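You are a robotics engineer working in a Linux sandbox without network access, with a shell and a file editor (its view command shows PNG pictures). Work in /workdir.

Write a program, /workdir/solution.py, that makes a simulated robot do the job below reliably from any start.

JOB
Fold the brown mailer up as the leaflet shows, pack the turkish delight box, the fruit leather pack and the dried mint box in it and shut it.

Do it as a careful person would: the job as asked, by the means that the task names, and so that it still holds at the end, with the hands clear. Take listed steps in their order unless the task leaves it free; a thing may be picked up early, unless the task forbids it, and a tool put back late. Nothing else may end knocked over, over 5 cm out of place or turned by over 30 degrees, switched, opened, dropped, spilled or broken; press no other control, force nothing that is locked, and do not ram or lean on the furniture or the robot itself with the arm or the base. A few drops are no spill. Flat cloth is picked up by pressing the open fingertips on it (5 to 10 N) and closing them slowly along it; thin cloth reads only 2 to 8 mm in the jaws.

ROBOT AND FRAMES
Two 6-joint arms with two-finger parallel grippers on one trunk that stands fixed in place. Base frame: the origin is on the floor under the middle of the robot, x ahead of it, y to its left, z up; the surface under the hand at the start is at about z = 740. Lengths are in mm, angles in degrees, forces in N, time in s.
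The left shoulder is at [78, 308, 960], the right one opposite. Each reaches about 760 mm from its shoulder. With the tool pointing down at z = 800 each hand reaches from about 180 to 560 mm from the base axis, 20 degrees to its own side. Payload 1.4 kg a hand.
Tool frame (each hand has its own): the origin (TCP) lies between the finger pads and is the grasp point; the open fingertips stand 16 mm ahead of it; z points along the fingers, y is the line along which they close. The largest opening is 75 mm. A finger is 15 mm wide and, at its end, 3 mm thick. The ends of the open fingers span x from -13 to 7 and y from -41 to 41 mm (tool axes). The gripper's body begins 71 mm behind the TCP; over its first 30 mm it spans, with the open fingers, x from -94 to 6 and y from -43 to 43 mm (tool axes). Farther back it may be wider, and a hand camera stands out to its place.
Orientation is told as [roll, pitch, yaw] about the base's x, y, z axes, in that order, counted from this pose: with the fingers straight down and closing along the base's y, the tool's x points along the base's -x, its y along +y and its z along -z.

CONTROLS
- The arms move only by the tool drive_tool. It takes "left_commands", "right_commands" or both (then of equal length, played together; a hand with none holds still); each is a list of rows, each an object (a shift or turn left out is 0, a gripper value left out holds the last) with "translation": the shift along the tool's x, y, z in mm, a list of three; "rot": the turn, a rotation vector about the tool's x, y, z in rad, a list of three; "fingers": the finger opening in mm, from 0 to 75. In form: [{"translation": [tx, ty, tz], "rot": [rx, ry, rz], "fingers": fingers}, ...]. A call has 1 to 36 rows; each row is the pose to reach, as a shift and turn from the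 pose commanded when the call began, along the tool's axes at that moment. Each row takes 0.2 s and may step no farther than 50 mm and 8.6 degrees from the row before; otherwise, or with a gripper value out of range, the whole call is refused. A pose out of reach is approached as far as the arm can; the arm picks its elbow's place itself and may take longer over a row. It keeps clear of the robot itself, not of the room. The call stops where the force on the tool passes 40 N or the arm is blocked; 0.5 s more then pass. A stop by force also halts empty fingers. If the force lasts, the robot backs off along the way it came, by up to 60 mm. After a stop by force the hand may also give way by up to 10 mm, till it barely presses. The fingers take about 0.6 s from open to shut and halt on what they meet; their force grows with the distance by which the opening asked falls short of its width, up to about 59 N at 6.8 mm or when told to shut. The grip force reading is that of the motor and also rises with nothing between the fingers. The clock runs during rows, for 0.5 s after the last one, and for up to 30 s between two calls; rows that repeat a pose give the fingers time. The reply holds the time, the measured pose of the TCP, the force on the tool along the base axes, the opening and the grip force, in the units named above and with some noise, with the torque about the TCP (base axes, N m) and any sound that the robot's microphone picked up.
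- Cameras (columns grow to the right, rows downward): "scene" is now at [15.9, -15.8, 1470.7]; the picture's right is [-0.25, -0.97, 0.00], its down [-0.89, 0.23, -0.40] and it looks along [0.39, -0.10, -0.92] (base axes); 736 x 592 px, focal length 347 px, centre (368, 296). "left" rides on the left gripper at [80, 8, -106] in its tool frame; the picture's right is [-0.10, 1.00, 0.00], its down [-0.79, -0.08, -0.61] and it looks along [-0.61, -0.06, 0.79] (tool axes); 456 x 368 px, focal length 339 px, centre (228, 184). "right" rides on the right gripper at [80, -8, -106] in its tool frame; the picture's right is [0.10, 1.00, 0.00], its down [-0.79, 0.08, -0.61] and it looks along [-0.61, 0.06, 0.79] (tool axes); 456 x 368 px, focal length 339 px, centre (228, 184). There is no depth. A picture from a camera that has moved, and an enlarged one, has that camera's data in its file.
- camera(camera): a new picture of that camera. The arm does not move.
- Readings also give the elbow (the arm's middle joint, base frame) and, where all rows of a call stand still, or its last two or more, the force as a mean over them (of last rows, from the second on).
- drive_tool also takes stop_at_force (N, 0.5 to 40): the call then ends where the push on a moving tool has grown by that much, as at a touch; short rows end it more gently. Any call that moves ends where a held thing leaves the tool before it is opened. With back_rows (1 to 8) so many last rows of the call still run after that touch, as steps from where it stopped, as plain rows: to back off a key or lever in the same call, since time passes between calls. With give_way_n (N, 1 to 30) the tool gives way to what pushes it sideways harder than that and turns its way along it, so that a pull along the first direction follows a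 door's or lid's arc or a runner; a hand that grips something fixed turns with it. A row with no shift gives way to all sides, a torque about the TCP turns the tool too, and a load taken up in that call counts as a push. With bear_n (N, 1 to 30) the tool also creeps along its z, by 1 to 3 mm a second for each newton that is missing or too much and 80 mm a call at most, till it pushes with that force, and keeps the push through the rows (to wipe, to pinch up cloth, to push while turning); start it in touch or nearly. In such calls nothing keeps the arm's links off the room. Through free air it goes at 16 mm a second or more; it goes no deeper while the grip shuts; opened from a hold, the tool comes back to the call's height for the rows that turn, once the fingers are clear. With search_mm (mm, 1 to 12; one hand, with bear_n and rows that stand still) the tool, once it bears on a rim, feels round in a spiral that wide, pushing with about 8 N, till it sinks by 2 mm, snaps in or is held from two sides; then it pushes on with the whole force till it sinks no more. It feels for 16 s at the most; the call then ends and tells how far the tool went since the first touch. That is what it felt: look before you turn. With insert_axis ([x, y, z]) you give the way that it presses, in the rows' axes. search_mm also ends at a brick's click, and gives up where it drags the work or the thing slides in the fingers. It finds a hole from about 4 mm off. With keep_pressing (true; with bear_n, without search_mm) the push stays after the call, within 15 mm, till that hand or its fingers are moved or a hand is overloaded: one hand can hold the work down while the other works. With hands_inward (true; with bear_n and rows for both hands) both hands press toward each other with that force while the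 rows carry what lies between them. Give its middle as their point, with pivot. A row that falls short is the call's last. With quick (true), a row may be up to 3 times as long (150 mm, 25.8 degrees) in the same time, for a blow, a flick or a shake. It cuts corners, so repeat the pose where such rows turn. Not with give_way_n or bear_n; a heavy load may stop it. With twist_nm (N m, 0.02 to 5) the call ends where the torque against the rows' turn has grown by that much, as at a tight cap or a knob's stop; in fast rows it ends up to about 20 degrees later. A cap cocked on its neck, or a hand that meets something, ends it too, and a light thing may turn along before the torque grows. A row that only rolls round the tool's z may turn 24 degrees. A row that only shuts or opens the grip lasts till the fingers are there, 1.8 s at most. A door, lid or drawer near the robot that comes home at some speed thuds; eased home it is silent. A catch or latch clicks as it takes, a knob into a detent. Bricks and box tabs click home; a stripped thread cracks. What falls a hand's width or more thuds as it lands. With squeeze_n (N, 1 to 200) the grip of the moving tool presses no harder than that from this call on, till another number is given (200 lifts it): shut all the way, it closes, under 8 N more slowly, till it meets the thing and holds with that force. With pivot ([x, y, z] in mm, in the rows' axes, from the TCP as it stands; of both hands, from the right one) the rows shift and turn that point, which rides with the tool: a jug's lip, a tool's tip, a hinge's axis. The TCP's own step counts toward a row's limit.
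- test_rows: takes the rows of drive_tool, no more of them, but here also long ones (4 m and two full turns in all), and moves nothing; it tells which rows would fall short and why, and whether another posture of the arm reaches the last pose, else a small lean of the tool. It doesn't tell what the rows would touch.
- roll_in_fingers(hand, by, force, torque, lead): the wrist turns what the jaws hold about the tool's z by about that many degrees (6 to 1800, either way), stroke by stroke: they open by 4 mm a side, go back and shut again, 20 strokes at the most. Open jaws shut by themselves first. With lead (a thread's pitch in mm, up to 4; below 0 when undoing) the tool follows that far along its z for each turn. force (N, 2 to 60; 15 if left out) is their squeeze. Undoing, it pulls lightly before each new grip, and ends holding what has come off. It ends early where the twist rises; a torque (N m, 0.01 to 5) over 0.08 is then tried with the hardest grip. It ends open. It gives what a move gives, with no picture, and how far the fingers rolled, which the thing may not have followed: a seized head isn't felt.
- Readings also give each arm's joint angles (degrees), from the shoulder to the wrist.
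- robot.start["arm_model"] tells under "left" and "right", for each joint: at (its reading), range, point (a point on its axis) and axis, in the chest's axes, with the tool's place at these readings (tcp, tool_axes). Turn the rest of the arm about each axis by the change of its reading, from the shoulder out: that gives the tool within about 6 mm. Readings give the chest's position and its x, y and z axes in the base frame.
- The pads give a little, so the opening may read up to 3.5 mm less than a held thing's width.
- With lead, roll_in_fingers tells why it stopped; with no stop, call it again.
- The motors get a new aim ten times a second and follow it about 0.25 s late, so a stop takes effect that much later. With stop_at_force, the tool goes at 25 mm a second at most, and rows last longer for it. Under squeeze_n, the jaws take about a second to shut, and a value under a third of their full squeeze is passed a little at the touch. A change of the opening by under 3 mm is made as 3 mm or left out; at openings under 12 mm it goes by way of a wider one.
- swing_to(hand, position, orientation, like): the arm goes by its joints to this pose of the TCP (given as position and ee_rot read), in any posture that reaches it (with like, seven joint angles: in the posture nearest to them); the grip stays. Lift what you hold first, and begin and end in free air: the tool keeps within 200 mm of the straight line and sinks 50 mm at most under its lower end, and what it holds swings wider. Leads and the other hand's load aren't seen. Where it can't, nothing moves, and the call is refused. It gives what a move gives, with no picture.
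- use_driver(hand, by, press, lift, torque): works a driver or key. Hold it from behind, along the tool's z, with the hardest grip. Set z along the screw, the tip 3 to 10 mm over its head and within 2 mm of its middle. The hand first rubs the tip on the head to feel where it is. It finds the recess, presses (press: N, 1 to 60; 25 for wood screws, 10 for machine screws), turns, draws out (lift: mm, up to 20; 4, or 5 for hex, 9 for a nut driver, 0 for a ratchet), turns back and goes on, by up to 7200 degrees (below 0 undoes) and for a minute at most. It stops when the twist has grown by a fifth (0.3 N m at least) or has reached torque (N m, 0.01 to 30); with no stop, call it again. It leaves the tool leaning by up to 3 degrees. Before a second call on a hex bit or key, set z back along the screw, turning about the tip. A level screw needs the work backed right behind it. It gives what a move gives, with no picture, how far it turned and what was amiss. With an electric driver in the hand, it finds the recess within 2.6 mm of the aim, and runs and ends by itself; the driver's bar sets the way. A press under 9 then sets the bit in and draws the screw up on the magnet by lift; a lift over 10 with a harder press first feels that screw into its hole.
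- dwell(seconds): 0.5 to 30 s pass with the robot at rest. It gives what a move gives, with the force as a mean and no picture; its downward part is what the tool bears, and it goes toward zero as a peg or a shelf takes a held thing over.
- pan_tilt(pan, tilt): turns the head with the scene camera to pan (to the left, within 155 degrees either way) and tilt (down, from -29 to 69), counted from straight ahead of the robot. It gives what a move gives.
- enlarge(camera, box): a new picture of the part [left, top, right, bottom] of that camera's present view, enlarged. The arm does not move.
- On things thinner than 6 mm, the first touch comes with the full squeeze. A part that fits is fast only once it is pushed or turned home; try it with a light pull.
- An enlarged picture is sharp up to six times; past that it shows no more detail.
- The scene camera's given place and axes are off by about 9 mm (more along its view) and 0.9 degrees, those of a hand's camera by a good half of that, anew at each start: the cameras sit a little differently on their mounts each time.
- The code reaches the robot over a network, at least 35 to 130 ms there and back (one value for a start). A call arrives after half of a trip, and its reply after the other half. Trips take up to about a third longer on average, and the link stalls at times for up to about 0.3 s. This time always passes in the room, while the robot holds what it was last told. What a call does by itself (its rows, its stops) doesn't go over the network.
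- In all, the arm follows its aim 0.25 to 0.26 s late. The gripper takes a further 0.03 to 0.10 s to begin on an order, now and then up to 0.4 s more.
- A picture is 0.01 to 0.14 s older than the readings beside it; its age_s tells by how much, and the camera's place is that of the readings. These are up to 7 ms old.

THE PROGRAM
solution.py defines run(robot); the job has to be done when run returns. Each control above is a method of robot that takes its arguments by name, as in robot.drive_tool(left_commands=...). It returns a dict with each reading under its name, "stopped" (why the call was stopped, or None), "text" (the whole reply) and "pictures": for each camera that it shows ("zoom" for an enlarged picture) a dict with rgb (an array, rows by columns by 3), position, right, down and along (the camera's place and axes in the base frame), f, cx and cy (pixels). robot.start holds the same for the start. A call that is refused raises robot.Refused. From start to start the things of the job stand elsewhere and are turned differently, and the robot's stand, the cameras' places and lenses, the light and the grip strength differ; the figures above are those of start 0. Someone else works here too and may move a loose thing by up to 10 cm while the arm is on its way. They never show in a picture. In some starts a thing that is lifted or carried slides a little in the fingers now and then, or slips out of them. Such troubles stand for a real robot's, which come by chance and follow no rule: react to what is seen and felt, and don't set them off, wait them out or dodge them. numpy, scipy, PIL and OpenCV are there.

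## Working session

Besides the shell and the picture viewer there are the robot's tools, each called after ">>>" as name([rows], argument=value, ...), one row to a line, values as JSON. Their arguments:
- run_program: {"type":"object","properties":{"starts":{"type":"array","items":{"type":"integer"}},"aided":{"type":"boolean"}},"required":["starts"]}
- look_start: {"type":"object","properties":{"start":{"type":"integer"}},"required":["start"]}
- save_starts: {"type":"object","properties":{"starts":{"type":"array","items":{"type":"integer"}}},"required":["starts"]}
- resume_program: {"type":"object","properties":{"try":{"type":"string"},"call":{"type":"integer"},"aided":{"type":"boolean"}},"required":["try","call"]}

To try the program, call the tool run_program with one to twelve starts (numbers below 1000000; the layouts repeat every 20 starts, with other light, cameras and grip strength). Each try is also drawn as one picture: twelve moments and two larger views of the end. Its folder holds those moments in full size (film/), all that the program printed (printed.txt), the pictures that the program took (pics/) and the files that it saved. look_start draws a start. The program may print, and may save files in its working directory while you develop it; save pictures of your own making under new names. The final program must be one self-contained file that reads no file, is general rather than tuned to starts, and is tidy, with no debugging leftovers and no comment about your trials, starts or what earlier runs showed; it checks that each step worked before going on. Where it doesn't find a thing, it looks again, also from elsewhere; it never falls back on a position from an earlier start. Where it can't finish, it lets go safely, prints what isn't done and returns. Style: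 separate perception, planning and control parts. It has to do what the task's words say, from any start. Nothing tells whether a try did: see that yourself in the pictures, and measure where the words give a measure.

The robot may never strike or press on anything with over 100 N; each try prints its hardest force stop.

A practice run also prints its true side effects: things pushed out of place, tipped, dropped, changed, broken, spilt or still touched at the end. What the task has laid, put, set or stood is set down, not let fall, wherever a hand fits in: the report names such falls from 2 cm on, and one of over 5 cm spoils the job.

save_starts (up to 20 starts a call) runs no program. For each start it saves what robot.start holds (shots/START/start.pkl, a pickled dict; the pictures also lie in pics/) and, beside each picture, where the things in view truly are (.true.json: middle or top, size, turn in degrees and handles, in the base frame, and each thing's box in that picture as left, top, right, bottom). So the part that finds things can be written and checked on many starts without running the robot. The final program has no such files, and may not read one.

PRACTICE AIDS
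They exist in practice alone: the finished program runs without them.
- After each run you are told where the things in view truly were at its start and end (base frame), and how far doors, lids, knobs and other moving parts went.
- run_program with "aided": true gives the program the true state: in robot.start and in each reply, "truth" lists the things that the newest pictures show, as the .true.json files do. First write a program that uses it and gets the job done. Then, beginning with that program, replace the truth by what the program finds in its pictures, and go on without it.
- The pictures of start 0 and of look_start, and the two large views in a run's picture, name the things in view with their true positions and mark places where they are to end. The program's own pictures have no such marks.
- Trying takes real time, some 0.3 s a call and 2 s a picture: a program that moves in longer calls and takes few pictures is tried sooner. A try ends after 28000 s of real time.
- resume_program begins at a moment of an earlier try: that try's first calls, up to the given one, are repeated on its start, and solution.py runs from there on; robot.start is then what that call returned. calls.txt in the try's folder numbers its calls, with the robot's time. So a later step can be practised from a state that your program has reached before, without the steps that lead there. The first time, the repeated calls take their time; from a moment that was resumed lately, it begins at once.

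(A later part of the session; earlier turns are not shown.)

```bash
cd /workdir; sed -n 296,335p src/f_job.py; cat src/d_perception.py
```

```text
        self.travel(hand, way(box, 130, -20, 100), way(box, 0, -12, 100))
        self.set_down(hand, item, way(box, 0, 6, floor + 9))
        self.packed.append(item)
        del self.items[item.name]
        self.arms.move({hand: [way(box, 0, -15, 115, None), way(box, 240, -20, 120, 75)]}, step=25)

    # ------------------------------------------------------------ the blank

    def slide_blank(self, tolerance=22):
        goal, linkage = self.places.front, self.arms.linkage
        for _ in range(6):
            self.box = self.box.put(self.eyes.blank().pose)
            if self.box.distance(goal) < tolerance:
                return
            route = drag_route(self.table, self.box, goal)
            spots = drag_points(linkage, self.table, [self.box] + route)
            if len(spots) == 1:
                route = [self.box.put((*state.pose[:2], self.box.yaw)) for state in route[:len(route) // 2 + 1]]

            def ways(box, height, down=0.):
                return {hand: pressing(linkage[hand], box.at(*spot) + height * UP, down) for hand, spot in spots.items()}
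            self.arms.move({hand: self.arms.swing(hand, way) for hand, way in ways(self.box, 50).items()})
            if self.box.distance(self.look()) < 20:
                self.arms.move({hand: [way, way._replace(force=-8 * UP)] for hand, way in ways(self.box, 0).items()}, step=12, rest=1)
                self.arms.move({hand: [pressing(linkage[hand], b.at(*spot), 8, 3 * unit(b.at(*spot) - a.at(*spot)))
                                       for a, b in zip([self.box] + route, route)] for hand, spot in spots.items()}, step=12, rest=2)
                self.arms.catch_up(*spots)
                self.arms.move({hand: [pressing(linkage[hand], self.arms.pose(hand)[0] + height * UP) for height in (0, 70)] for hand in spots}, step=15)
            self.park(*spots)
        raise Failure('the blank does not follow the fingers')

    def calibrate(self):
        """Learn the arms' errors from how their cameras see the flat blank."""
        self.slide_blank(40)
        self.box = self.eyes.level_head(self.box)
        for hand in HANDS:
            self.eyes.sightings[hand].clear()
            for way in sighting_ways(self.arms.linkage[hand], self.table, self.box):
                self.travel(hand, way)
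                self.arms.recalibrate(hand, self.eyes.sight_blank(hand, self.box))


# ================================================================ perception

Item = namedtuple('Item', 'name size tint')             # the tint is counted from that of the table
ITEMS = (Item('turkish delight box', vec(100, 52, 22), vec(.28, -.26)),
         Item('fruit leather pack', vec(85, 48, 18), vec(.38, .58)),
         Item('dried mint box', vec(70, 45, 18), vec(-.35, .15)))
CELL = 4.
GRID = np.stack(np.meshgrid(np.arange(60, 900, CELL), np.arange(-660, 660, CELL), indexing='ij'), -1)
FINGER_END = vec(4.8, 0, -.3)                           # what a hand camera sees of the fingers, from the tip
FINGER_SPAN = 78.


def block(item, pose, floor=TABLE):
    """The corners of an item that lies at (x, y, yaw)."""
    corners = np.array([(x, y, z) for z in (0, 1) for x, y in ((-.5, -.5), (.5, -.5), (.5, .5), (-.5, .5))]) * item.size
    return corners @ turn(UP, pose[2]).T + (*pose[:2], floor)


def cells(points):
    """Columns and rows in a map of the table."""
    return ((np.asarray(points)[..., :2] - GRID[0, 0]) / CELL)[..., ::-1]


def covered(outlines):
    """A map of the table in which these convex outlines are filled."""
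    area = np.zeros(GRID.shape[:2], np.uint8)
    for outline in outlines:
        cv2.fillConvexPoly(area, cv2.convexHull(np.round(cells(outline)).astype(np.int32)), 1)
    return area > 0


def distance_to(area):
    """For each cell of a map, how far it lies from the area."""
    return cv2.distanceTransform((~area).astype(np.uint8), cv2.DIST_L2, 5) * CELL


def sample(image, pixels):
    pixels = np.asarray(pixels, np.float32)
    flat = pixels.reshape(-1, pixels.shape[-2], 2)
    found = cv2.remap(image, flat, None, cv2.INTER_LINEAR, borderMode=cv2.BORDER_REPLICATE)
    return found.reshape(pixels.shape[:-1] + image.shape[2:])


class View:
    """A picture and the camera that took it."""

    def __init__(self, picture):
        self.rgb = np.asarray(picture['rgb'], np.float32)
        self.place = np.array(picture['position'], float)
        self.axes = Rotation.from_matrix(np.column_stack([picture[k] for k in ('right', 'down', 'along')])).as_matrix()
        self.f, self.centre = picture['f'], vec(picture['cx'], picture['cy']) - .5
        self.light = np.log(self.rgb.mean(2) + 12)
        smooth = np.log(cv2.GaussianBlur(self.rgb, (0, 0), 1.5) + 3)
        warmth, greenness = smooth[..., 0] - smooth[..., 2], smooth[..., 1] - (smooth[..., 0] + smooth[..., 2]) / 2
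        tan = (warmth > .25) & (np.abs(greenness - .05) < .08) & (self.light > 4.5)
        if not tan.any():
            tan[:] = True
        dark = self.light < np.median(self.light[tan]) - .8
        grey = warmth < np.percentile(warmth[tan], 30) + np.where(dark, .15, -.22)
        tint = -np.diff(np.log(cv2.GaussianBlur(self.rgb, (0, 0), .8) + 8), axis=2)
        self.tint = tint - np.median(tint[tan & (self.light >= np.median(self.light[tan]))], 0)
        self.robot = cv2.morphologyEx(grey.astype(np.uint8), cv2.MORPH_OPEN, np.ones((5, 5)))
        self.clear = cv2.distanceTransform(np.pad(1 - self.robot, 1), cv2.DIST_L2, 3)[1:-1, 1:-1]
        self._blurred = {}

    def blurred(self, blur):
        """The light and its slope, in which the soft borders of shadows count little and the robot not at all."""
        if blur not in self._blurred:
            light = cv2.GaussianBlur(self.light, (0, 0), blur)
            sharp = light - cv2.GaussianBlur(self.light, (0, 0), 2.5 * blur)
            slope = np.dstack([cv2.Sobel(sharp, cv2.CV_32F, 1, 0), cv2.Sobel(sharp, cv2.CV_32F, 0, 1)]) * (blur / 5)
            slope[self.clear < 2 * blur] = 0
            self._blurred[blur] = light, slope
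        return self._blurred[blur]

    def moved(self, rot, shift, pivot=np.zeros(3)):
        """The same picture from a camera that is turned about a pivot and then shifted."""
        view = copy.copy(self)
        view.place, view.axes = rot @ (self.place - pivot) + pivot + shift, rot @ self.axes
        return view

    def project(self, points):
        local = (np.asarray(points) - self.place) @ self.axes
        return self.centre + self.f * local[..., :2] / np.maximum(local[..., 2:], 1)

    def ray(self, pixels):
        flat = (np.asarray(pixels, float) - self.centre) / self.f
        return np.concatenate([flat, np.ones_like(flat[..., :1])], -1) @ self.axes.T

    def at_height(self, pixels, z):
        ray = self.ray(pixels)
        return self.place + ray * ((z - self.place[2]) / np.minimum(ray[..., 2:], -1e-3))

    def from_above(self, image):
        """An image of this view's size, laid out as a map of the table."""
        return sample(image, self.project(np.dstack([GRID, np.full(GRID.shape[:2], TABLE)])))


def find_item(view, item, floor=TABLE):
    """The (x, y, yaw) of an item, from the patch of its colour; None if it is not in view."""
    strength = view.tint @ item.tint / (item.tint @ item.tint)
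    stray = np.abs(view.tint @ (item.tint[::-1] * [1, -1])) / (item.tint @ item.tint)
    sure, likely = (cv2.morphologyEx(((strength > .5) & (stray < limit) & (view.light > 3.5)).astype(np.uint8), cv2.MORPH_CLOSE, np.ones((5, 5)))
                    for limit in (.15 + .2 * strength, .3 + .5 * strength))
    _, labels, stats, _ = cv2.connectedComponentsWithStats(cv2.morphologyEx(sure, cv2.MORPH_OPEN, np.ones((3, 3))))
    evidence = np.where(likely, 1., np.where(view.robot, 0., -1.))
    sums = np.pad(evidence.cumsum(1), ((0, 0), (1, 0)))

    def overlap(pose):
        """Coloured less other pixels within the item's silhouette, and the size of that."""
        hull = cv2.convexHull(view.project(block(item, pose, floor)).astype(np.float32))[:, 0]
        rows = np.arange(max(0, np.ceil(hull[:, 1].min())), min(len(sums) - 1, hull[:, 1].max())).astype(int)
        a, b = hull, np.roll(hull, -1, 0)
        share = (rows[:, None] - a[:, 1]) / (b[:, 1] - a[:, 1] + 1e-6)
        cuts = np.where((share >= -1e-3) & (share <= 1.001), a[:, 0] + share * (b[:, 0] - a[:, 0]), np.nan)
        ends = np.clip(np.column_stack([np.nanmin(cuts, 1), np.nanmax(cuts, 1)]) + .5, 0, sums.shape[1] - 1.001)
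        whole, part = ends.astype(int), ends % 1
        totals = sums[rows[:, None], whole] * (1 - part) + sums[rows[:, None], whole + 1] * part
        return (totals[:, 1] - totals[:, 0]).sum(), cv2.contourArea(hull)
    best, found = .3, None
    for label in 1 + np.flatnonzero(stats[1:, cv2.CC_STAT_AREA] > 60):
        patch = view.at_height(np.argwhere(labels == label)[:, ::-1], floor + .7 * item.size[2])[:, :2]
        middle, extent, _ = cv2.minAreaRect(patch.astype(np.float32))
        if not 20 < max(extent) < 1.6 * item.size[0] or not 100 < middle[0] < 850 or abs(middle[1]) > 650:
            continue
        pose = max((vec(*middle, yaw) for yaw in range(0, 180, 15)), key=lambda p: overlap(p)[0])
        for stride in (8, 8, 4, 4, 2, 2, 1, 1):
            pose = max((pose + stride * vec(*d) for d in itertools.product((0, -1, 1), repeat=3)), key=lambda p: overlap(p)[0])
        score, area = overlap(pose)
        if score / area > best:
            best, found = score / area, pose
    return found


def _rims(spacing=5):
    """Points along the cut edges and creases of the blank: panel, place, direction, outward direction, is a crease."""
    rims = []
    for index, (name, panel) in enumerate(PANELS.items()):
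        children = [p for p in PANELS.values() if p.parent == name]
        for a, b in zip(panel.outline, np.roll(panel.outline, -1, 0)):
            out = cross(unit(b - a), UP)
            out *= np.sign(out @ (a - panel.outline.mean(0)))
            count = max(1, int(np.linalg.norm(b - a) / spacing))
            for point in a + np.outer(np.arange(.5, count) / count, b - a):
                if not any(inside(child.outline, point + out) > 0 for child in children):
                    rims.append((index, point, unit(b - a), out, out @ panel.out < -.999))
    return [np.array(column) for column in zip(*rims)]


RIM_PANEL, RIM_POINT, RIM_ALONG, RIM_OUT, RIM_CREASE = _rims()


def find_blank(view):
    """Roughly where the flat blank lies: where the picture brightens outward all along its outline."""
    light = view.from_above(cv2.GaussianBlur(view.light, (0, 0), 1.5))
    slope = np.dstack([cv2.Sobel(light, cv2.CV_32F, 0, 1), cv2.Sobel(light, cv2.CV_32F, 1, 0)]) / 8
    slope *= ((view.from_above(view.clear) > 4) / (np.linalg.norm(slope, axis=2) + .02))[..., None]
    border = np.all([inside(panel.outline, RIM_POINT + 6 * RIM_OUT) < 0 for panel in PANELS.values()], 0)
    half, best = 80, (-np.inf,)
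    slope = np.pad(cv2.GaussianBlur(slope, (0, 0), 1), ((half, half), (half, half), (0, 0)))
    for yaw in np.arange(-270, 90, 2.5):
        rot = turn(UP, yaw)[:2, :2]
        pattern = np.zeros((2 * half + 1, 2 * half + 1, 2), np.float32)
        pattern[tuple(np.round(RIM_POINT[border, :2] @ rot.T / CELL).astype(int).T + half)] = RIM_OUT[border, :2] @ rot.T
        score = cv2.matchTemplate(slope, pattern, cv2.TM_CCORR)
        best = max(best, (score.max(), *GRID[np.unravel_index(score.argmax(), score.shape)], yaw))
    return Mailer(*best[1:])


class Table:
    """The even surface round the things whose outlines are known: where it ends, and where something else stands on it."""

    def __init__(self, view, known):
        colour = view.from_above(np.log(cv2.GaussianBlur(view.rgb, (0, 0), 1.2) + 12))
        slope = np.hypot(cv2.Sobel(colour, cv2.CV_32F, 1, 0), cv2.Sobel(colour, cv2.CV_32F, 0, 1)).max(2) / 8
        things = distance_to(covered(known)) < 18
        tint = view.from_above(view.tint)
        even = (slope < .025) & (np.abs(tint).max(2) < .2) & ~things
        _, labels = cv2.connectedComponents((distance_to(~even) > 6).astype(np.uint8), connectivity=4)
        parts = [labels == n for n in np.unique(labels[distance_to(things) < 30]) if n > 0]
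        parts = [(np.percentile(colour[part].mean(1), 70), part) for part in parts
                 if np.count_nonzero(part) > 300 and np.abs(np.median(tint[part], 0)).max() < .07]
        if not parts:
            raise Failure('the table is not in view')
        area = np.any([part for light, part in parts if light > max(p[0] for p in parts) - .35], 0)
        self._inside = distance_to(~covered([GRID[area]])) + 6
        other = distance_to((distance_to(area) < 10) | things) > 24
        self._free = distance_to(other & (GRID[..., 0] > 480)) - 24

    def inside(self, points):
        """How far the points lie, at the least, inside the table's edge."""
        return sample(self._inside, cells(points).reshape(-1, 2)).min()

    def free(self, points):
        """How far the points lie, at the least, from what stands at the back."""
        return sample(self._free, cells(points).reshape(-1, 2)).min()


class Outline:
    """The edges of the mailer that a camera would see, and how well the picture bears them out.

    Panels in doubt are left out, with all that hangs on them."""

    def __init__(self, view, box, doubt=()):
        left_out = []
        for name, panel in PANELS.items():
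            left_out.append(name in doubt or bool(panel.parent) and left_out[list(PANELS).index(panel.parent)])
        places = [box.place(name) for name in PANELS]
        rot = np.array([r for r, _ in places])[RIM_PANEL]
        middle = np.einsum('nij,nj->ni', rot, RIM_POINT) + np.array([s for _, s in places])[RIM_PANEL]
        pixels = view.project(middle)
        along = view.project(middle + np.einsum('nij,nj->ni', rot, RIM_ALONG)) - pixels
        length = np.linalg.norm(along, axis=1) + 1e-9
        normal = along[:, ::-1] * [1, -1] / length[:, None]
        across = ((view.project(middle + np.einsum('nij,nj->ni', rot, RIM_OUT)) - pixels) * normal).sum(1)
        normal *= np.where(across < 0, -1, 1)[:, None]
        face = np.sign(((view.project(middle + rot[:, :, 2]) - pixels) * normal).sum(1))
        towards = np.sign(((view.place - middle) * rot[:, :, 2]).sum(1))
        scale = view.f / np.linalg.norm(middle - view.place, axis=1)

        def card_depth(px):
            ray, nearest = view.ray(px), np.full(len(px), np.inf)
            for (r, shift), panel in itertools.compress(zip(places, PANELS.values()), np.logical_not(left_out)):
                start, way = (view.place - shift) @ r, ray @ r
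                depth = -start[2] / np.where(np.abs(way[:, 2]) < 1e-6, 1e-6, way[:, 2])
                nearest = np.where(inside(panel.outline, start + way * depth[:, None]) > 0, np.minimum(nearest, depth), nearest)
            return nearest
        depth = (middle - view.place) @ view.axes[:, 2]
        seen = (card_depth(pixels) > depth - 6) & (length > .35 * scale) & (sample(view.clear, pixels) > 3) & ~np.array(left_out)[RIM_PANEL]
        on_table = np.isinf(card_depth(pixels + normal * 4 * scale[:, None]))
        self.on_table, self.normal, self.scale, self.panel = (on_table & (rot[:, 2, 2] > .95))[seen], normal[seen], scale[seen], RIM_PANEL[seen]
        self.tangent = self.normal[:, ::-1] * [1, -1] * self.scale[:, None]
        self.groove = RIM_CREASE[seen] & (np.abs([box.angle(name) for name in PANELS])[self.panel] < 25)
        self.points = RIM_POINT[seen] + np.outer(np.where(on_table, face, towards * RIM_CREASE)[seen] * CARD / 2, UP)

    def pixels(self, view, box):
        places = [box.place(name) for name in PANELS]
        rot, shift = (np.array(part)[self.panel] for part in zip(*places))
        return view.project(np.einsum('nij,nj->ni', rot, self.points) + shift)

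    def strength(self, view, pixels, blur, stretch=(0,)):
        """From 0 to 1 for each edge point, for any number of proposed places of them. A stretch evens out the flutes in a cut edge."""
        light, slope = view.blurred(blur)
        slope = np.mean([sample(slope, pixels + t * self.tangent) for t in stretch], 0)
        across = (slope * self.normal).sum(-1)
        along = np.abs((slope * self.normal[:, ::-1] * [1, -1]).sum(-1))
        step = np.maximum(np.where(self.on_table, across, np.abs(across)) - along, 0)
        aside = self.normal * (2 * blur + 3 * self.scale[:, None])
        groove = np.minimum(sample(light, pixels + aside), sample(light, pixels - aside)) - sample(light, pixels)
        step = np.where(self.groove, np.maximum(groove, 0) * (slope != 0).any(-1) * .7, step)
        return step / (step + .03)

    def shares(self, pixels):
        """For each edge point, the share that it has of the picture's edge there: edges that coincide count once."""
        apart = (pixels[:, None] - pixels) / self.scale[:, None, None]
        across, along = (apart * self.normal[:, None]).sum(2), (apart * self.normal[:, None, ::-1] * [1, -1]).sum(2)
        return 1 / (np.clip(1 - np.abs(along) / 5, 0, 1) * np.clip(2 - np.abs(across) / 2.5, 0, 1) * (self.normal @ self.normal.T) ** 2).sum(1)

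    def offsets(self, view, pixels, reach):
        """How far along its normal each edge is found in the picture, and how clearly."""
        steps = np.arange(-reach - 8, reach + 8.1, .5)
        line = pixels[:, None] + steps[:, None] * self.normal[:, None]
        profile = np.mean([sample(view.light, line + t * self.tangent[:, None]) for t in (-2, -1, 0, 1, 2)], 0)
        width = 3.5 * np.median(self.scale)
        step = gaussian_filter1d(profile, 2, order=1) * 4
        groove = gaussian_filter1d(profile, max(2., width), order=2) * width ** 2 * 3
        dark = gaussian_filter1d(profile, 2.5, order=2) * 9
        response = np.where(self.groove[:, None], groove, np.where(self.on_table[:, None], step, np.maximum(np.abs(step), dark)))
        response = np.where((np.abs(steps) <= reach) & (sample(view.clear, line) > 4), response, 0)
        best = (response * (1 - .5 * (steps / reach) ** 2)).argmax(1)
        peak = np.maximum(response[np.arange(len(best)), best], 0)
        return steps[best], peak / (peak + .05) * (np.abs(steps[best]) < reach - .4)


def agreement(view, box):
    """How clearly the picture shows the edges that this state would have, from 0 to about .6."""
    outline = Outline(view, box)
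    if np.count_nonzero(~outline.groove) < 25:
        return 0.
    return outline.strength(view, outline.pixels(view, box), 1.2)[~outline.groove].mean()


def linearised(scene, x, which, doubt=()):
    """The outline for these parameters, its pixels, and their change with each of the named parameters."""
    view, box = scene(x)
    outline = Outline(view, box, doubt)
    pixels = outline.pixels(view, box)
    return view, outline, pixels, np.array([(outline.pixels(*scene(x + .1 * np.eye(len(x))[i])) - pixels) / .1 for i in which])


def search(scene, x, spans, blur, doubt=()):
    """The best parameters on a grid round x; scene(x) gives a view and a mailer."""
    which = np.flatnonzero(spans)
    view, outline, pixels, change = linearised(scene, x, which, doubt)
    if len(pixels) < 20:
        return x
    speeds = np.sqrt((change ** 2).sum(2).mean(1))
    axes = [np.linspace(-s, s, 2 * int(s * v / (1.3 * blur)) + 3) for s, v in zip(np.asarray(spans)[which], speeds)]
    grid = np.stack(np.meshgrid(*axes), -1).reshape(-1, len(which))
    scores = np.concatenate([outline.strength(view, pixels + np.tensordot(part, change, 1), blur).mean(1)
                             for part in np.array_split(grid, len(grid) // 8000 + 1)])
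    best = x.copy()
    best[which] += grid[scores.argmax()]
    return best


def polish(scene, x, prior, spread, reaches, doubt=()):
    """Least squares on the edges found near the outline, held to the prior by its spread. Also gives the covariance."""
    x, firmness = x.copy(), np.diag(np.asarray(spread, float) ** -2)
    information = firmness
    for reach in reaches:
        view, outline, pixels, change = linearised(scene, x, range(len(x)), doubt)
        if len(pixels) < 10:
            break
        offset, weight = outline.offsets(view, pixels, reach)
        jacobian, move = (change * outline.normal).sum(2).T, np.zeros(len(x))
        for _ in range(5):
            w = weight ** 2 / (1 + ((offset - jacobian @ move) / (reach / 4)) ** 2) ** 2 / 4
            information = jacobian.T @ (w[:, None] * jacobian) + firmness
            move = np.linalg.solve(information, jacobian.T @ (w * offset) + firmness @ (prior - x))
        x += move
    return x, np.linalg.inv(information)


def fingertips(bright):
    """The pixels of both finger ends, in a hand camera's picture in which all but the open fingers is bright."""
    ends = []
    for left, right in ((60, 228), (228, 396)):
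        part = cv2.resize(cv2.GaussianBlur(bright[90:240, left:right], (0, 0), .7), None, fx=4, fy=4, interpolation=cv2.INTER_CUBIC)
        dark = part < (np.percentile(part, 4) + np.percentile(part, 50)) / 2
        _, labels, stats, _ = cv2.connectedComponentsWithStats(dark.astype(np.uint8))
        rows, columns = np.nonzero(labels == 1 + stats[1:, cv2.CC_STAT_AREA].argmax())
        top = rows.min() + np.argmax(np.bincount(rows - rows.min()) >= 18)
        ends.append(((columns[(rows >= top) & (rows < top + 8)].mean() - 1.5) / 4 + left, (top - 2) / 4 + 90))
    return np.array(ends)


def locate_camera(view, box, span):
    """Where a camera truly is, from its picture of the flat blank: the view, and the covariance of its turn and shift."""
    def scene(x):
        return view.moved(spin(view.axes @ x[:3]), x[3:], view.place), box
    x = search(scene, np.zeros(6), (1.4 * span, 1.4 * span, span, 0, 0, 0), 3)
    x, covariance = polish(scene, x, np.zeros(6), (4, 4, 4, 20, 20, 20), (14, 10, 7, 5, 4, 3))
    return scene(x)[0], covariance


def follow(view, box, panels, span):
    """The state of the mailer near the expected one. The named panels may be bent otherwise by so many degrees."""
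    names = [name for name in PANELS if name in panels]

    def scene(x):
        return view, box.put(x[:3]).bent(dict(zip(names, x[3:])))
    prior, ranges = vec(*box.pose, *[box.angle(name) for name in names]), vec(*[panels[name] for name in names])
    doubt = [name for name in names if panels[name] > 15]
    x = search(scene, prior, (span, span, span / 3.5, *0 * ranges), 3 if span < 40 else 5, doubt)
    states = [polish(scene, x, x, (span, span, span / 3, *0 * ranges + .01), (9, 5), doubt)[0]]
    for i, name in enumerate(names, 3):
        angles = np.arange(max(-24, prior[i] - panels[name]), min(120, prior[i] + panels[name]) + 1, 3)
        peaks = []
        for state in states:
            options = state + np.outer(angles - state[i], np.eye(len(x))[i])
            scores = np.array([support(*scene(option), set(doubt) & set(names[i - 2:])) - 2 * (((option - prior)[3:] / ranges) ** 2).sum()
                               for option in options])
            padded = np.pad(scores, 1, constant_values=-np.inf)
            peaks += [(score, option) for score, option, peak in zip(scores, options, scores >= np.maximum(padded[:-2], padded[2:])) if peak]
        states = [option for _, option in sorted(peaks, key=lambda peak: -peak[0])[:3]]
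    return scene(polish(scene, states[0], states[0], (span, span, span / 3, *np.minimum(ranges / 2, 6)), (6, 4, 3))[0])[1]


def support(view, box, doubt=()):
    """How many more of this state's edge points the picture shows than chance would give."""
    outline = Outline(view, box, doubt)
    if not len(outline.points):
        return 0.
    pixels = outline.pixels(view, box)
    return (outline.strength(view, pixels, 1.6, (-2.4, 0, 2.4)) - .2) @ outline.shares(pixels)


class Eyes:
    """The three cameras, put right by what they show of the flat blank and of the fingers."""

    def __init__(self, robot, arms):
        self.robot, self.arms = robot, arms
        self.head_turn, self.head_shift = np.zeros(3), np.zeros(3)
        self.mount_turn = {hand: np.zeros(3) for hand in HANDS}
        self.backdrop = {hand: 0. for hand in HANDS}
        self.sightings = {hand: [] for hand in HANDS}
        self.head, self.mount = None, {}
        for hand in HANDS:
            if hand in robot.start['pictures'] and arms.width(hand) > 72:
                self._note_fingers(hand, View(robot.start['pictures'][hand]))

    def turn_head(self, pan, tilt=66):
        self.robot.pan_tilt(pan=pan, tilt=tilt)
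        self.head = self._from_head(self.robot.camera(camera='scene')['pictures']['scene'])
        return self.head

    def _from_head(self, picture):
        view = View(picture)
        return view.moved(spin(self.head_turn), self.head_shift, view.place)

    def close_up(self, middle, reach):
        """An enlarged picture of what lies within reach of a place."""
        half = reach * self.head.f / np.linalg.norm(middle - self.head.place) * vec(1, .8)
        size = vec(*self.head.light.shape[::-1])
        centre = np.clip(self.head.project(middle), half, size - half)
        box = np.round([*(centre - half), *(centre + half)]).astype(int).tolist()
        return self._from_head(self.robot.enlarge(camera='scene', box=box)['pictures']['zoom'])

    def blank(self):
        """Find the flat blank anywhere on the table."""
        for pan, tilt in ((0, 66), (-30, 62), (30, 62), (0, 50)):
            box = find_blank(self.turn_head(pan, tilt))
            view = self.close_up(box.at(0, 85, 0), 330)
            box = follow(view, box, {}, 12)
            if agreement(view, box) > .22:
                break
        else:
            raise Failure('the flat mailer is not in view')
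        if tilt != 66:
            self.turn_head(0)
        return box

    def level_head(self, box):
        """Correct the head camera's tilt and height by the flat blank, whose size is known."""
        view = self.close_up(box.at(0, 85, 0), 300)

        def scene(x):
            return view.moved(spin((x[3], x[4], 0)), x[5] * UP, view.place), box.put(x[:3])
        prior = vec(*box.pose, 0, 0, 0)
        x = polish(scene, search(scene, prior, (15, 15, 4, 0, 0, 0), 3), prior, (50, 50, 10, .9, .9, 12), (12, 9, 6, 4, 3, 3))[0]
        if agreement(*scene(x)) < .25:
            raise Failure('the flat mailer is not seen clearly')
        self.head_turn, self.head_shift = self.head_turn + (x[3], x[4], 0), self.head_shift + x[5] * UP
        self.head = self.head.moved(spin((x[3], x[4], 0)), x[5] * UP, self.head.place)
        return scene(x)[1]

    def mailer(self, box, panels):
        """The mailer as it is now, given how it is expected."""
        standing = box.angle('back wall') > 45
        for span in (20, 110):
            view = self.close_up(box.at(0, 10, 90) if standing else box.at(0, 70, 0), (230 if standing else 280) + span)
            found = follow(view, box, panels, span)
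            if agreement(view, found) > .22:
                return found
        raise Failure('the mailer is not seen clearly')

    def item(self, item):
        """Find an item on the table with the head camera."""
        for pan, tilt in ((0, 66), (35, 60), (-35, 60), (0, 45)):
            pose = find_item(self.turn_head(pan, tilt), item)
            if pose is not None:
                break
        if tilt != 66:
            self.turn_head(0)
        if pose is None:
            raise Failure('the %s is not in view' % item.name)
        return pose

    def _note_fingers(self, hand, view):
        """Learn from the open fingers in a hand camera's picture how the camera sits on the hand."""
        self.backdrop[hand] = np.maximum(self.backdrop[hand], view.rgb[..., 0] - .5 * view.rgb[..., 2])
        tip, rot = self.arms.told_pose(hand)
        view = view.moved(rot.T, -tip, tip)
        rays = view.ray(fingertips(self.backdrop[hand]))
        depths = np.linalg.lstsq(np.column_stack([-rays[0], rays[1]]), vec(0, FINGER_SPAN, 0), rcond=None)[0]
        off = FINGER_END - view.place - depths @ rays / 2
        self.mount[hand] = view.place - FINGER_END + (off if np.linalg.norm(off) < 18 else 0), view.axes

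    def _hand_camera(self, hand, linkage, mount_turn, joints):
        tip, rot, _ = linkage.forward(joints)
        place, axes = self.mount[hand]
        return tip + rot @ (FINGER_END + spin(mount_turn) @ place), rot @ spin(mount_turn) @ axes

    def from_hand(self, hand):
        """A picture from a hand whose fingers are wide open."""
        view = View(self.robot.camera(camera=hand)['pictures'][hand])
        self._note_fingers(hand, view)
        view.place, view.axes = self._hand_camera(hand, self.arms.linkage[hand], self.mount_turn[hand], self.arms.joints(hand))
        return view

    def sight_blank(self, hand, box):
        """Add a sighting of the flat blank, and return the errors of the arm that explain all sightings best."""
        view, covariance = locate_camera(self.from_hand(hand), box, 8 if len(self.sightings[hand]) < 3 else 4)
        if agreement(view, box) > .26:
            weight = np.linalg.inv(np.linalg.cholesky(covariance + np.diag(np.repeat([.2, .9], 3) ** 2)))
            self.sightings[hand].append((self.arms.joints(hand), view.place, view.axes, weight))

        def misfit(x):
            parts, linkage = [x / np.repeat([3, 14, .4], [6, 3, 3]) / 2], Linkage(hand, x[:9])
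            for joints, place, axes, weight in self.sightings[hand]:
                model_place, model_axes = self._hand_camera(hand, linkage, x[9:], joints)
                parts.append(weight @ np.r_[spin_of(axes.T @ model_axes), model_place - place] / 2)
            return np.concatenate(parts)
        x = least_squares(misfit, np.zeros(12), loss='soft_l1').x
        self.mount_turn[hand] = x[9:]
        return x[:9]
```

```bash
cd /workdir; cat src/b_mailer.py; cat dev/overlay.py; cat dev/ed.py; cat dev/log.sh; cat dev/trace.py
```

```text
# ================================================================ the mailer

CARD = 3.
Panel = namedtuple('Panel', 'parent hinge out outline')


def _panels():
    """The blank laid flat: u to the right, v toward the lid. Each panel turns up about its hinge."""
    def mirrored(half):
        return half + [(-u, v) for u, v in half[::-1]]
    table = {
        'base': (None, (0, 0), (0, 0), mirrored([(93.4, -56.5), (93.4, 56.5)])),
        'front wall': ('base', (0, -56.5), (0, -1), mirrored([(90, -56.5), (90, -121.5)])),
        'back wall': ('base', (0, 56.5), (0, 1), mirrored([(90, 56.5), (90, 121.5)])),
        'lid': ('back wall', (0, 121.5), (0, 1), mirrored([(81.7, 121.5), (81.7, 231.8)])),
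        'tuck flap': ('lid', (0, 231.8), (0, 1), mirrored([(77.2, 231.8), (77.2, 271), (71.5, 285), (57, 291)]))}
    ear = [(90, 120), (118, 117.6), (142.2, 103.8), (142.2, 63.5), (138.4, 59.6), (90, 59.5)]
    wing = [(81.7, 124.4), (90, 125.6), (99.6, 129.7), (110, 136.8), (118.7, 145.6), (127.5, 156.8), (137, 170.3),
            (137, 205), (81.7, 224.4)]
    for hand, s in SIDE.items():
        for name, parent, hinge, outline in (
                (' front ear', 'front wall', 90, [(u, -v) for u, v in ear]),
                (' back ear', 'back wall', 90, ear),
                (' lid wing', 'lid', 81.7, wing),
                (' outer wall', 'base', 93.4, [(93.4, -58), (158.3, -58), (158.3, 58), (93.4, 58)]),
                (' wall top', hand + ' outer wall', 158.3, [(158.3, -56), (165.2, -56), (165.2, 56), (158.3, 56)]),
                (' inner wall', hand + ' wall top', 165.2, [(165.2, -54), (227.5, -50.7), (227.5, 50.7), (165.2, 54)])):
            table[hand + name] = (parent, (s * hinge, 0), (s, 0), [(s * u, v) for u, v in outline])
    return {name: Panel(parent, vec(*hinge, 0), vec(*out, 0), np.array([(u, v, 0) for u, v in outline], float))
            for name, (parent, hinge, out, outline) in table.items()}


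PANELS = _panels()


def side_angles(hand, outer, top, inner):
    return {hand + ' outer wall': outer, hand + ' wall top': top, hand + ' inner wall': inner}


def sprung_back(angle):
    """Where a crease comes to rest after it was held at this angle for some seconds."""
    return .635 * (angle - 12)


class Mailer:
    """Where the middle of the base lies, how it is turned, and how far each crease is bent."""

    def __init__(self, x, y, yaw, angles=None, lift=0.):
        self.origin, self.yaw, self.angles = vec(x, y, TABLE + lift), yaw, dict(angles or {})
        self.axes = turn(UP, yaw)
        self._places = {'base': (self.axes, self.origin + CARD / 2 * UP)}

    @property
    def pose(self):
        return vec(*self.origin[:2], self.yaw)

    def angle(self, name):
        return self.angles.get(name, 0.)

    def bent(self, angles):
        return Mailer(*self.pose, {**self.angles, **angles}, self.origin[2] - TABLE)

    def put(self, pose, lift=0.):
        return Mailer(*pose, self.angles, lift)

    def towards(self, other, count):
        """States that lead evenly from this one to another."""
        return [Mailer(*(self.pose + t * (other.pose - self.pose)),
                       {name: self.angle(name) + t * (other.angle(name) - self.angle(name)) for name in PANELS})
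                for t in np.arange(1, count + 1) / count]

    def distance(self, other):
        """How far the corners of the base lie from those of another state."""
        return np.linalg.norm(self.origin - other.origin) + 110 * np.radians(abs(wrapped(self.yaw - other.yaw)))

    def place(self, name):
        """Rotation and shift that take a flat panel, with z counted from its middle layer, to its present place."""
        if name not in self._places:
            panel = PANELS[name]
            rot, shift = self.place(panel.parent)
            fold = turn(cross(panel.out, UP), self.angle(name))
            self._places[name] = rot @ fold, shift + rot @ (panel.hinge - fold @ panel.hinge)
        return self._places[name]

    def on(self, name, points):
        rot, shift = self.place(name)
        return np.asarray(points, float) @ rot.T + shift

    def at(self, u, v, z):
        return self.origin + self.axes @ vec(u, v, z)

    def local(self, points):
        return (np.asarray(points) - self.origin) @ self.axes

    def tool(self, along, camera_side):
        return self.axes @ tool_axes(along, camera_side)

    def way(self, place, rot=None, grip=None, force=(0, 0, 0), point=(0, 0, 0)):
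        return Way(self.at(*place), rot, grip, self.axes @ vec(*force), point)


# ---------------------------------------------------------------- development overlay
import pickle, zlib, base64, sys, time, traceback
np.set_printoptions(precision=1, suppress=True, linewidth=200)
_print = print
def print(*a, **k):
    with open('log.txt', 'a') as f: _print(*a, file=f)
    if not AWAY or str(a[0]).startswith(('FAILED', 'REACHED', 'Could', 'The ', 'Not')): _print(*a)
def _enc(o):
    if isinstance(o, View): return ('View', dict(place=o.place, axes=o.axes, f=o.f, centre=o.centre, light=np.zeros(o.light.shape, np.uint8)))
    if isinstance(o, Mailer): return ('Mailer', (*o.pose, o.angles, o.origin[2] - TABLE))
    if isinstance(o, Proxy): return ('robot', None)
    if isinstance(o, tuple) and hasattr(o, '_fields'): return ('nt', type(o).__name__, [_enc(x) for x in o])
    if isinstance(o, (Job, Arms, Eyes, Table, Linkage)): return ('obj', type(o).__name__, {k: _enc(v) for k, v in vars(o).items() if k != 'reading' and not (isinstance(o, Eyes) and k == 'arms')})
    if isinstance(o, dict): return ('dict', {k: _enc(v) for k, v in o.items()})
    if isinstance(o, (list, tuple)): return (type(o).__name__, [_enc(x) for x in o])
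    return ('raw', o)
def _dec(e, robot):
    k = e[0]
    if k == 'View': v = View.__new__(View); vars(v).update(e[1]); return v
    if k == 'Mailer': return Mailer(*e[1])
    if k == 'robot': return robot
    if k == 'nt':
        o = globals()[e[1]](*[_dec(x, robot) for x in e[2]])
        return [i for i in ITEMS if i.name == o.name][0] if e[1] == 'Item' else o
    if k == 'obj': c = globals()[e[1]]; o = c.__new__(c); vars(o).update({n: _dec(v, robot) for n, v in e[2].items()}); return o
    if k == 'dict': return {n: _dec(v, robot) for n, v in e[1].items()}
    if k in ('list', 'tuple'): return {'list': list, 'tuple': tuple}[k](_dec(x, robot) for x in e[1])
    return e[1]
class Proxy:
    def __init__(s, robot):
        s._r, s.start, s.Refused, s.n, s.T, s.new, s.pic, s.frame, s.time, s.npic = robot, robot.start, robot.Refused, 0, {}, {}, None, None, robot.start['time_s'], 0
        s.note(robot.start)
    def note(s, r):
        s.time = r.get('time_s', s.time)
        if r.get('pictures'):
            s.new = {t['name']: t for t in r.get('truth', [])}; s.T.update(s.new)
    def __getattr__(s, name):
        def call(**k):
            s.n += 1; r = getattr(s._r, name)(**k); s.note(r)
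            if name in ('camera', 'enlarge'): s.pic = list(r['pictures'].values())[0]
            if r.get('stopped'): print('   STOP', s.n, _where(), r['stopped'][:110])
            for h in re.findall('(?:left|right) hand out of reach.*', r.get('text', '')): print('   SHORT', s.n, _where(), h[:5], h[58:150])
            for h in re.findall('heard:.*', r.get('text', '')): print('   ', s.n, h[:60])
            return r
        return call
    def true_box(s):
        m = s.T['brown mailer']; p = vec(*m['centre'][:2], m['yaw'])
        if s.frame is not None:
            a, b = s.frame; d = b[2] - a[2]; p = vec(*(b[:2] + turn(UP, d)[:2, :2] @ (p[:2] - a[:2])), p[2] + d)
        return Mailer(*p, {n[13:]: t['now'] for n, t in s.T.items() if 'now' in t and n.startswith('brown mailer ')})
def _where():
    f, st = sys._getframe(1), []
    while f and f.f_code.co_name not in ('attempt', 'run'):
        if f.f_code.co_name not in ('call', '_play', 'move', '_mailer', 'look', '<dictcomp>', '<genexpr>', 'peek', 'approach', 'travel'): st.append(f'{f.f_code.co_name}:{f.f_lineno}')
        f = f.f_back
    return '<'.join(st[:2])
def _short(n): return {'front wall': 'F', 'back wall': 'B', 'lid': 'lid', 'tuck flap': 'tuck'}.get(n) or ''.join(w[0] for w in n.split())
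def _record(eyes, box, panels, tag):
    R = eyes.robot; p = R.pic; R.npic += 1
    pickle.dump(dict(pic={**p, 'rgb': cv2.imencode('.png', np.asarray(p['rgb'], np.uint8))[1]}, turn=eyes.head_turn, shift=eyes.head_shift, box=_enc(box), panels=panels, tag=tag,
                     truth=_enc(R.true_box()) if R.T else None, fresh=[n[13:] for n in R.new], tilt=R.T and R.T['brown mailer']['tilt'], goals=_enc({h: (*eyes.arms.pose(h), eyes.arms.width(h)) for h in HANDS}),
                     linkage=_enc(eyes.arms.linkage)), open(f'look{R.n:04d}.pkl', 'wb'))
def _complete(eyes, box, panels):
    R = eyes.robot
    if not R.T: return
    pic, new = R.pic, dict(R.new)
    for _ in range(2):
        stale = [n for n in panels if n != 'base' and 'brown mailer ' + n not in new]
        if not stale: break
        eyes.close_up(R.true_box().on(stale[0], PANELS[stale[0]].outline.mean(0)), 14); new.update(R.new)
    R.pic, R.new = pic, new
_mailer0, _level0 = Eyes.mailer, Eyes.level_head
def _mailer(self, box, panels):
    R = self.robot; t0 = time.process_time(); found = None
    if TRUST == 'truth' and R.T:
        self.close_up(box.at(0, 10, 90) if box.angle('back wall') > 45 else box.at(0, 70, 0), 250 if box.angle('back wall') > 45 else 300)
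    else:
        try: found = _mailer0(self, box, panels)
        except Failure:
            if not R.T or TRUST == 'vision': _record(self, box, panels, _where()); raise
    _complete(self, box, panels)
    _record(self, box, panels, _where())
    if not R.T:
        print(f'  [{R.n}]', _where(), found.pose, *[f'{_short(n)}={found.angle(n):.0f}' for n in panels]); return found
    T = R.true_box(); stale = [n for n in PANELS if 'brown mailer ' + n not in R.new]
    T = T.bent({n: (found or box).angle(n) for n in stale}); A = {n: T.angle(n) for n in panels}
    if 'lid' in A and 'back wall' not in A: A['lid'] += T.angle('back wall') - box.angle('back wall')
    true = box.put(T.pose).bent(A); note = ''
    if found is not None:
        e = found.pose - true.pose; ea = {n: found.angle(n) - true.angle(n) for n in panels}
        bad = found.distance(true) > 6 or any(abs(v) > 8 for v in ea.values())
        note = f"{'BAD' if bad else 'err'} {e} " + ' '.join(f'{_short(n)}{v:+.0f}' for n, v in ea.items())
        if bad and TRUST == 'check': found = None
    elif TRUST != 'truth': note = 'UNSEEN'
    print(f'  [{R.n}]', _where(), T.pose, f"t{R.T['brown mailer']['tilt']}", *[f'{_short(n)}={T.angle(n):.0f}' + '?' * (n in stale) for n in PANELS if n in panels or abs(T.angle(n) - box.angle(n)) > 7], note)
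    return found or true
def _level(self, box):
    R = self.robot; box = _level0(self, box)
    if R.T:
        m = R.T['brown mailer']; R.frame = vec(*m['centre'][:2], m['yaw']), box.pose; print('  head', self.head_turn, self.head_shift, 'frame', box.pose - R.frame[0], box.pose)
    return box
Eyes.mailer, Eyes.level_head = _mailer, _level
def peek(job, tag='', *panels, hand=None):
    R = job.eyes.robot; box = job.box
    job.eyes.close_up(box.at(0, 10, 70), 200); _complete(job.eyes, box, panels); T = R.true_box()
    print(f'   ({R.n})', tag, T.pose - box.pose, f"t{R.T['brown mailer']['tilt']}", *[f'{_short(n)}={T.angle(n):.0f}' + '?' * ('brown mailer ' + n not in R.new) for n in panels],
          *[f"{h[0]}{T.local(job.arms.pose(h)[0])} e{T.axes.T @ (job.arms.pose(h)[0] - job.arms.goal[h].tip)} w{job.arms.width(h):.1f} f{T.axes.T @ job.arms.reading[h + '_force']}" for h in ([hand] if hand else [])])
def run(robot):
    global FIRST, LAST
    R = Proxy(robot)
    if STATES:
        FIRST, LAST, STATE = STATES[min(STATES, key=lambda t: abs(t - robot.start['time_s']))]
        e, R.n, R.frame, T = pickle.loads(zlib.decompress(base64.b64decode(STATE))); R.T = {**T, **R.T}
        job = _dec(e, R); job.eyes.arms = job.arms; job.arms.reading = robot.start; job.eyes.robot = R
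    else: job = Job(R)
    steps = job.steps()
    try:
        for i in range(FIRST, LAST + 1):
            print(f'{i} {steps[i][0]} t={R.time:.0f}')
            if RETRY: ok = job.attempt(*steps[i])
            else:
                try: steps[i][1](*steps[i][2:]); ok = True
                except Failure as f: print('FAILED', f, _where(), [f'{x.name}:{x.lineno}' for x in traceback.extract_tb(f.__traceback__)[1:4]]); ok = False
            if not ok: break
            job.arms.wait(.5)
            open(f'state{i + 1}_{R.n}.txt', 'wb').write(base64.b64encode(zlib.compress(pickle.dumps((_enc(job), R.n, R.frame, R.T)))))
            if i == 0:
                pickle.dump((job.table._inside, job.table._free, job.box.pose, job.items), open('table.pkl', 'wb')); print('  places', *[p.pose for p in job.places if isinstance(p, Mailer)], *job.items.values())
            if i == 3:
                for h in HANDS: print('  ', h, len(job.eyes.sightings[h]), job.arms.linkage[h].zero, job.arms.linkage[h].shoulder - job.arms.nominal[h].shoulder, job.eyes.mount_turn[h])
        else: print('REACHED', LAST, f't={R.time:.0f}')
        if job.box is not None and LAST > 0: job.eyes.close_up(job.box.at(0, 10, 60), 220)
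    finally:
        pass
def sub(f,a,b):
    f={'e':'src/e_planning.py','j':'src/f_job.py','c':'src/c_control.py','d':'src/d_perception.py','b':'src/b_mailer.py','a':'src/a_geometry.py','o':'dev/overlay.py'}.get(f,f); f='/workdir/'+f
    s=open(f).read(); assert s.count(a)==1,(f,a,s.count(a)); open(f,'w').write(s.replace(a,b))
def redef(f,name,new):
    """replace a function or method (to the next def/class at the same or lower indent)"""
    import re
    f='/workdir/'+{'e':'src/e_planning.py','j':'src/f_job.py','c':'src/c_control.py','d':'src/d_perception.py','b':'src/b_mailer.py','a':'src/a_geometry.py'}[f]
    L=open(f).read().split('\n'); ind=len(new)-len(new.lstrip(' ')) if new else None
    I=[i for i,l in enumerate(L) if re.match(r' *def '+name+r'\(',l) and (ind is None or len(l)-len(l.lstrip())==ind)]; assert len(I)==1,(name,I)
    i=I[0]; ind=len(L[i])-len(L[i].lstrip()); k=i+1
    while k<len(L) and (not L[k].strip() or len(L[k])-len(L[k].lstrip())>ind): k+=1
    if new:
        while not L[k-1].strip(): k-=1
    L[i:k]=new.rstrip('\n').split('\n') if new else []; open(f,'w').write('\n'.join(L))
#!/bin/bash
# log.sh run from-step [to-step]
sed -n "/^$2 /,/^$((${3:-99}+1)) /p" runs/$1/log.txt | sed 's/approach:[0-9]*<//; s/<fold_front_wall:[0-9]*//; s/; the commanded pose.*//; s/ [lr][wib][twe]=\(7[89]\|8[0-9]\|9[0-9]\|100\)\b//g' | grep -v 'err \[[^]]*\] *$' | cut -c1-${W:-170}
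_take0 = Arms._take
def _take(self, r):
    _take0(self, r); f = sys._getframe(1)
    while f and f.f_code.co_name not in TRACE: f = f.f_back
    if f and f is sys._getframe(3 if sys._getframe(1).f_code.co_name == '_play' else 2):
        h = f.f_locals['hand']; B = f.f_locals['self'].box
        print('    ', self.robot.n, f.f_lineno, B.local(self.pose(h)[0]), f"w{self.width(h):.1f} g{r[h + '_gripper_force']}", B.axes.T @ r[h + '_force'], (r['stopped'] or '')[:70])
Arms._take = _take
```

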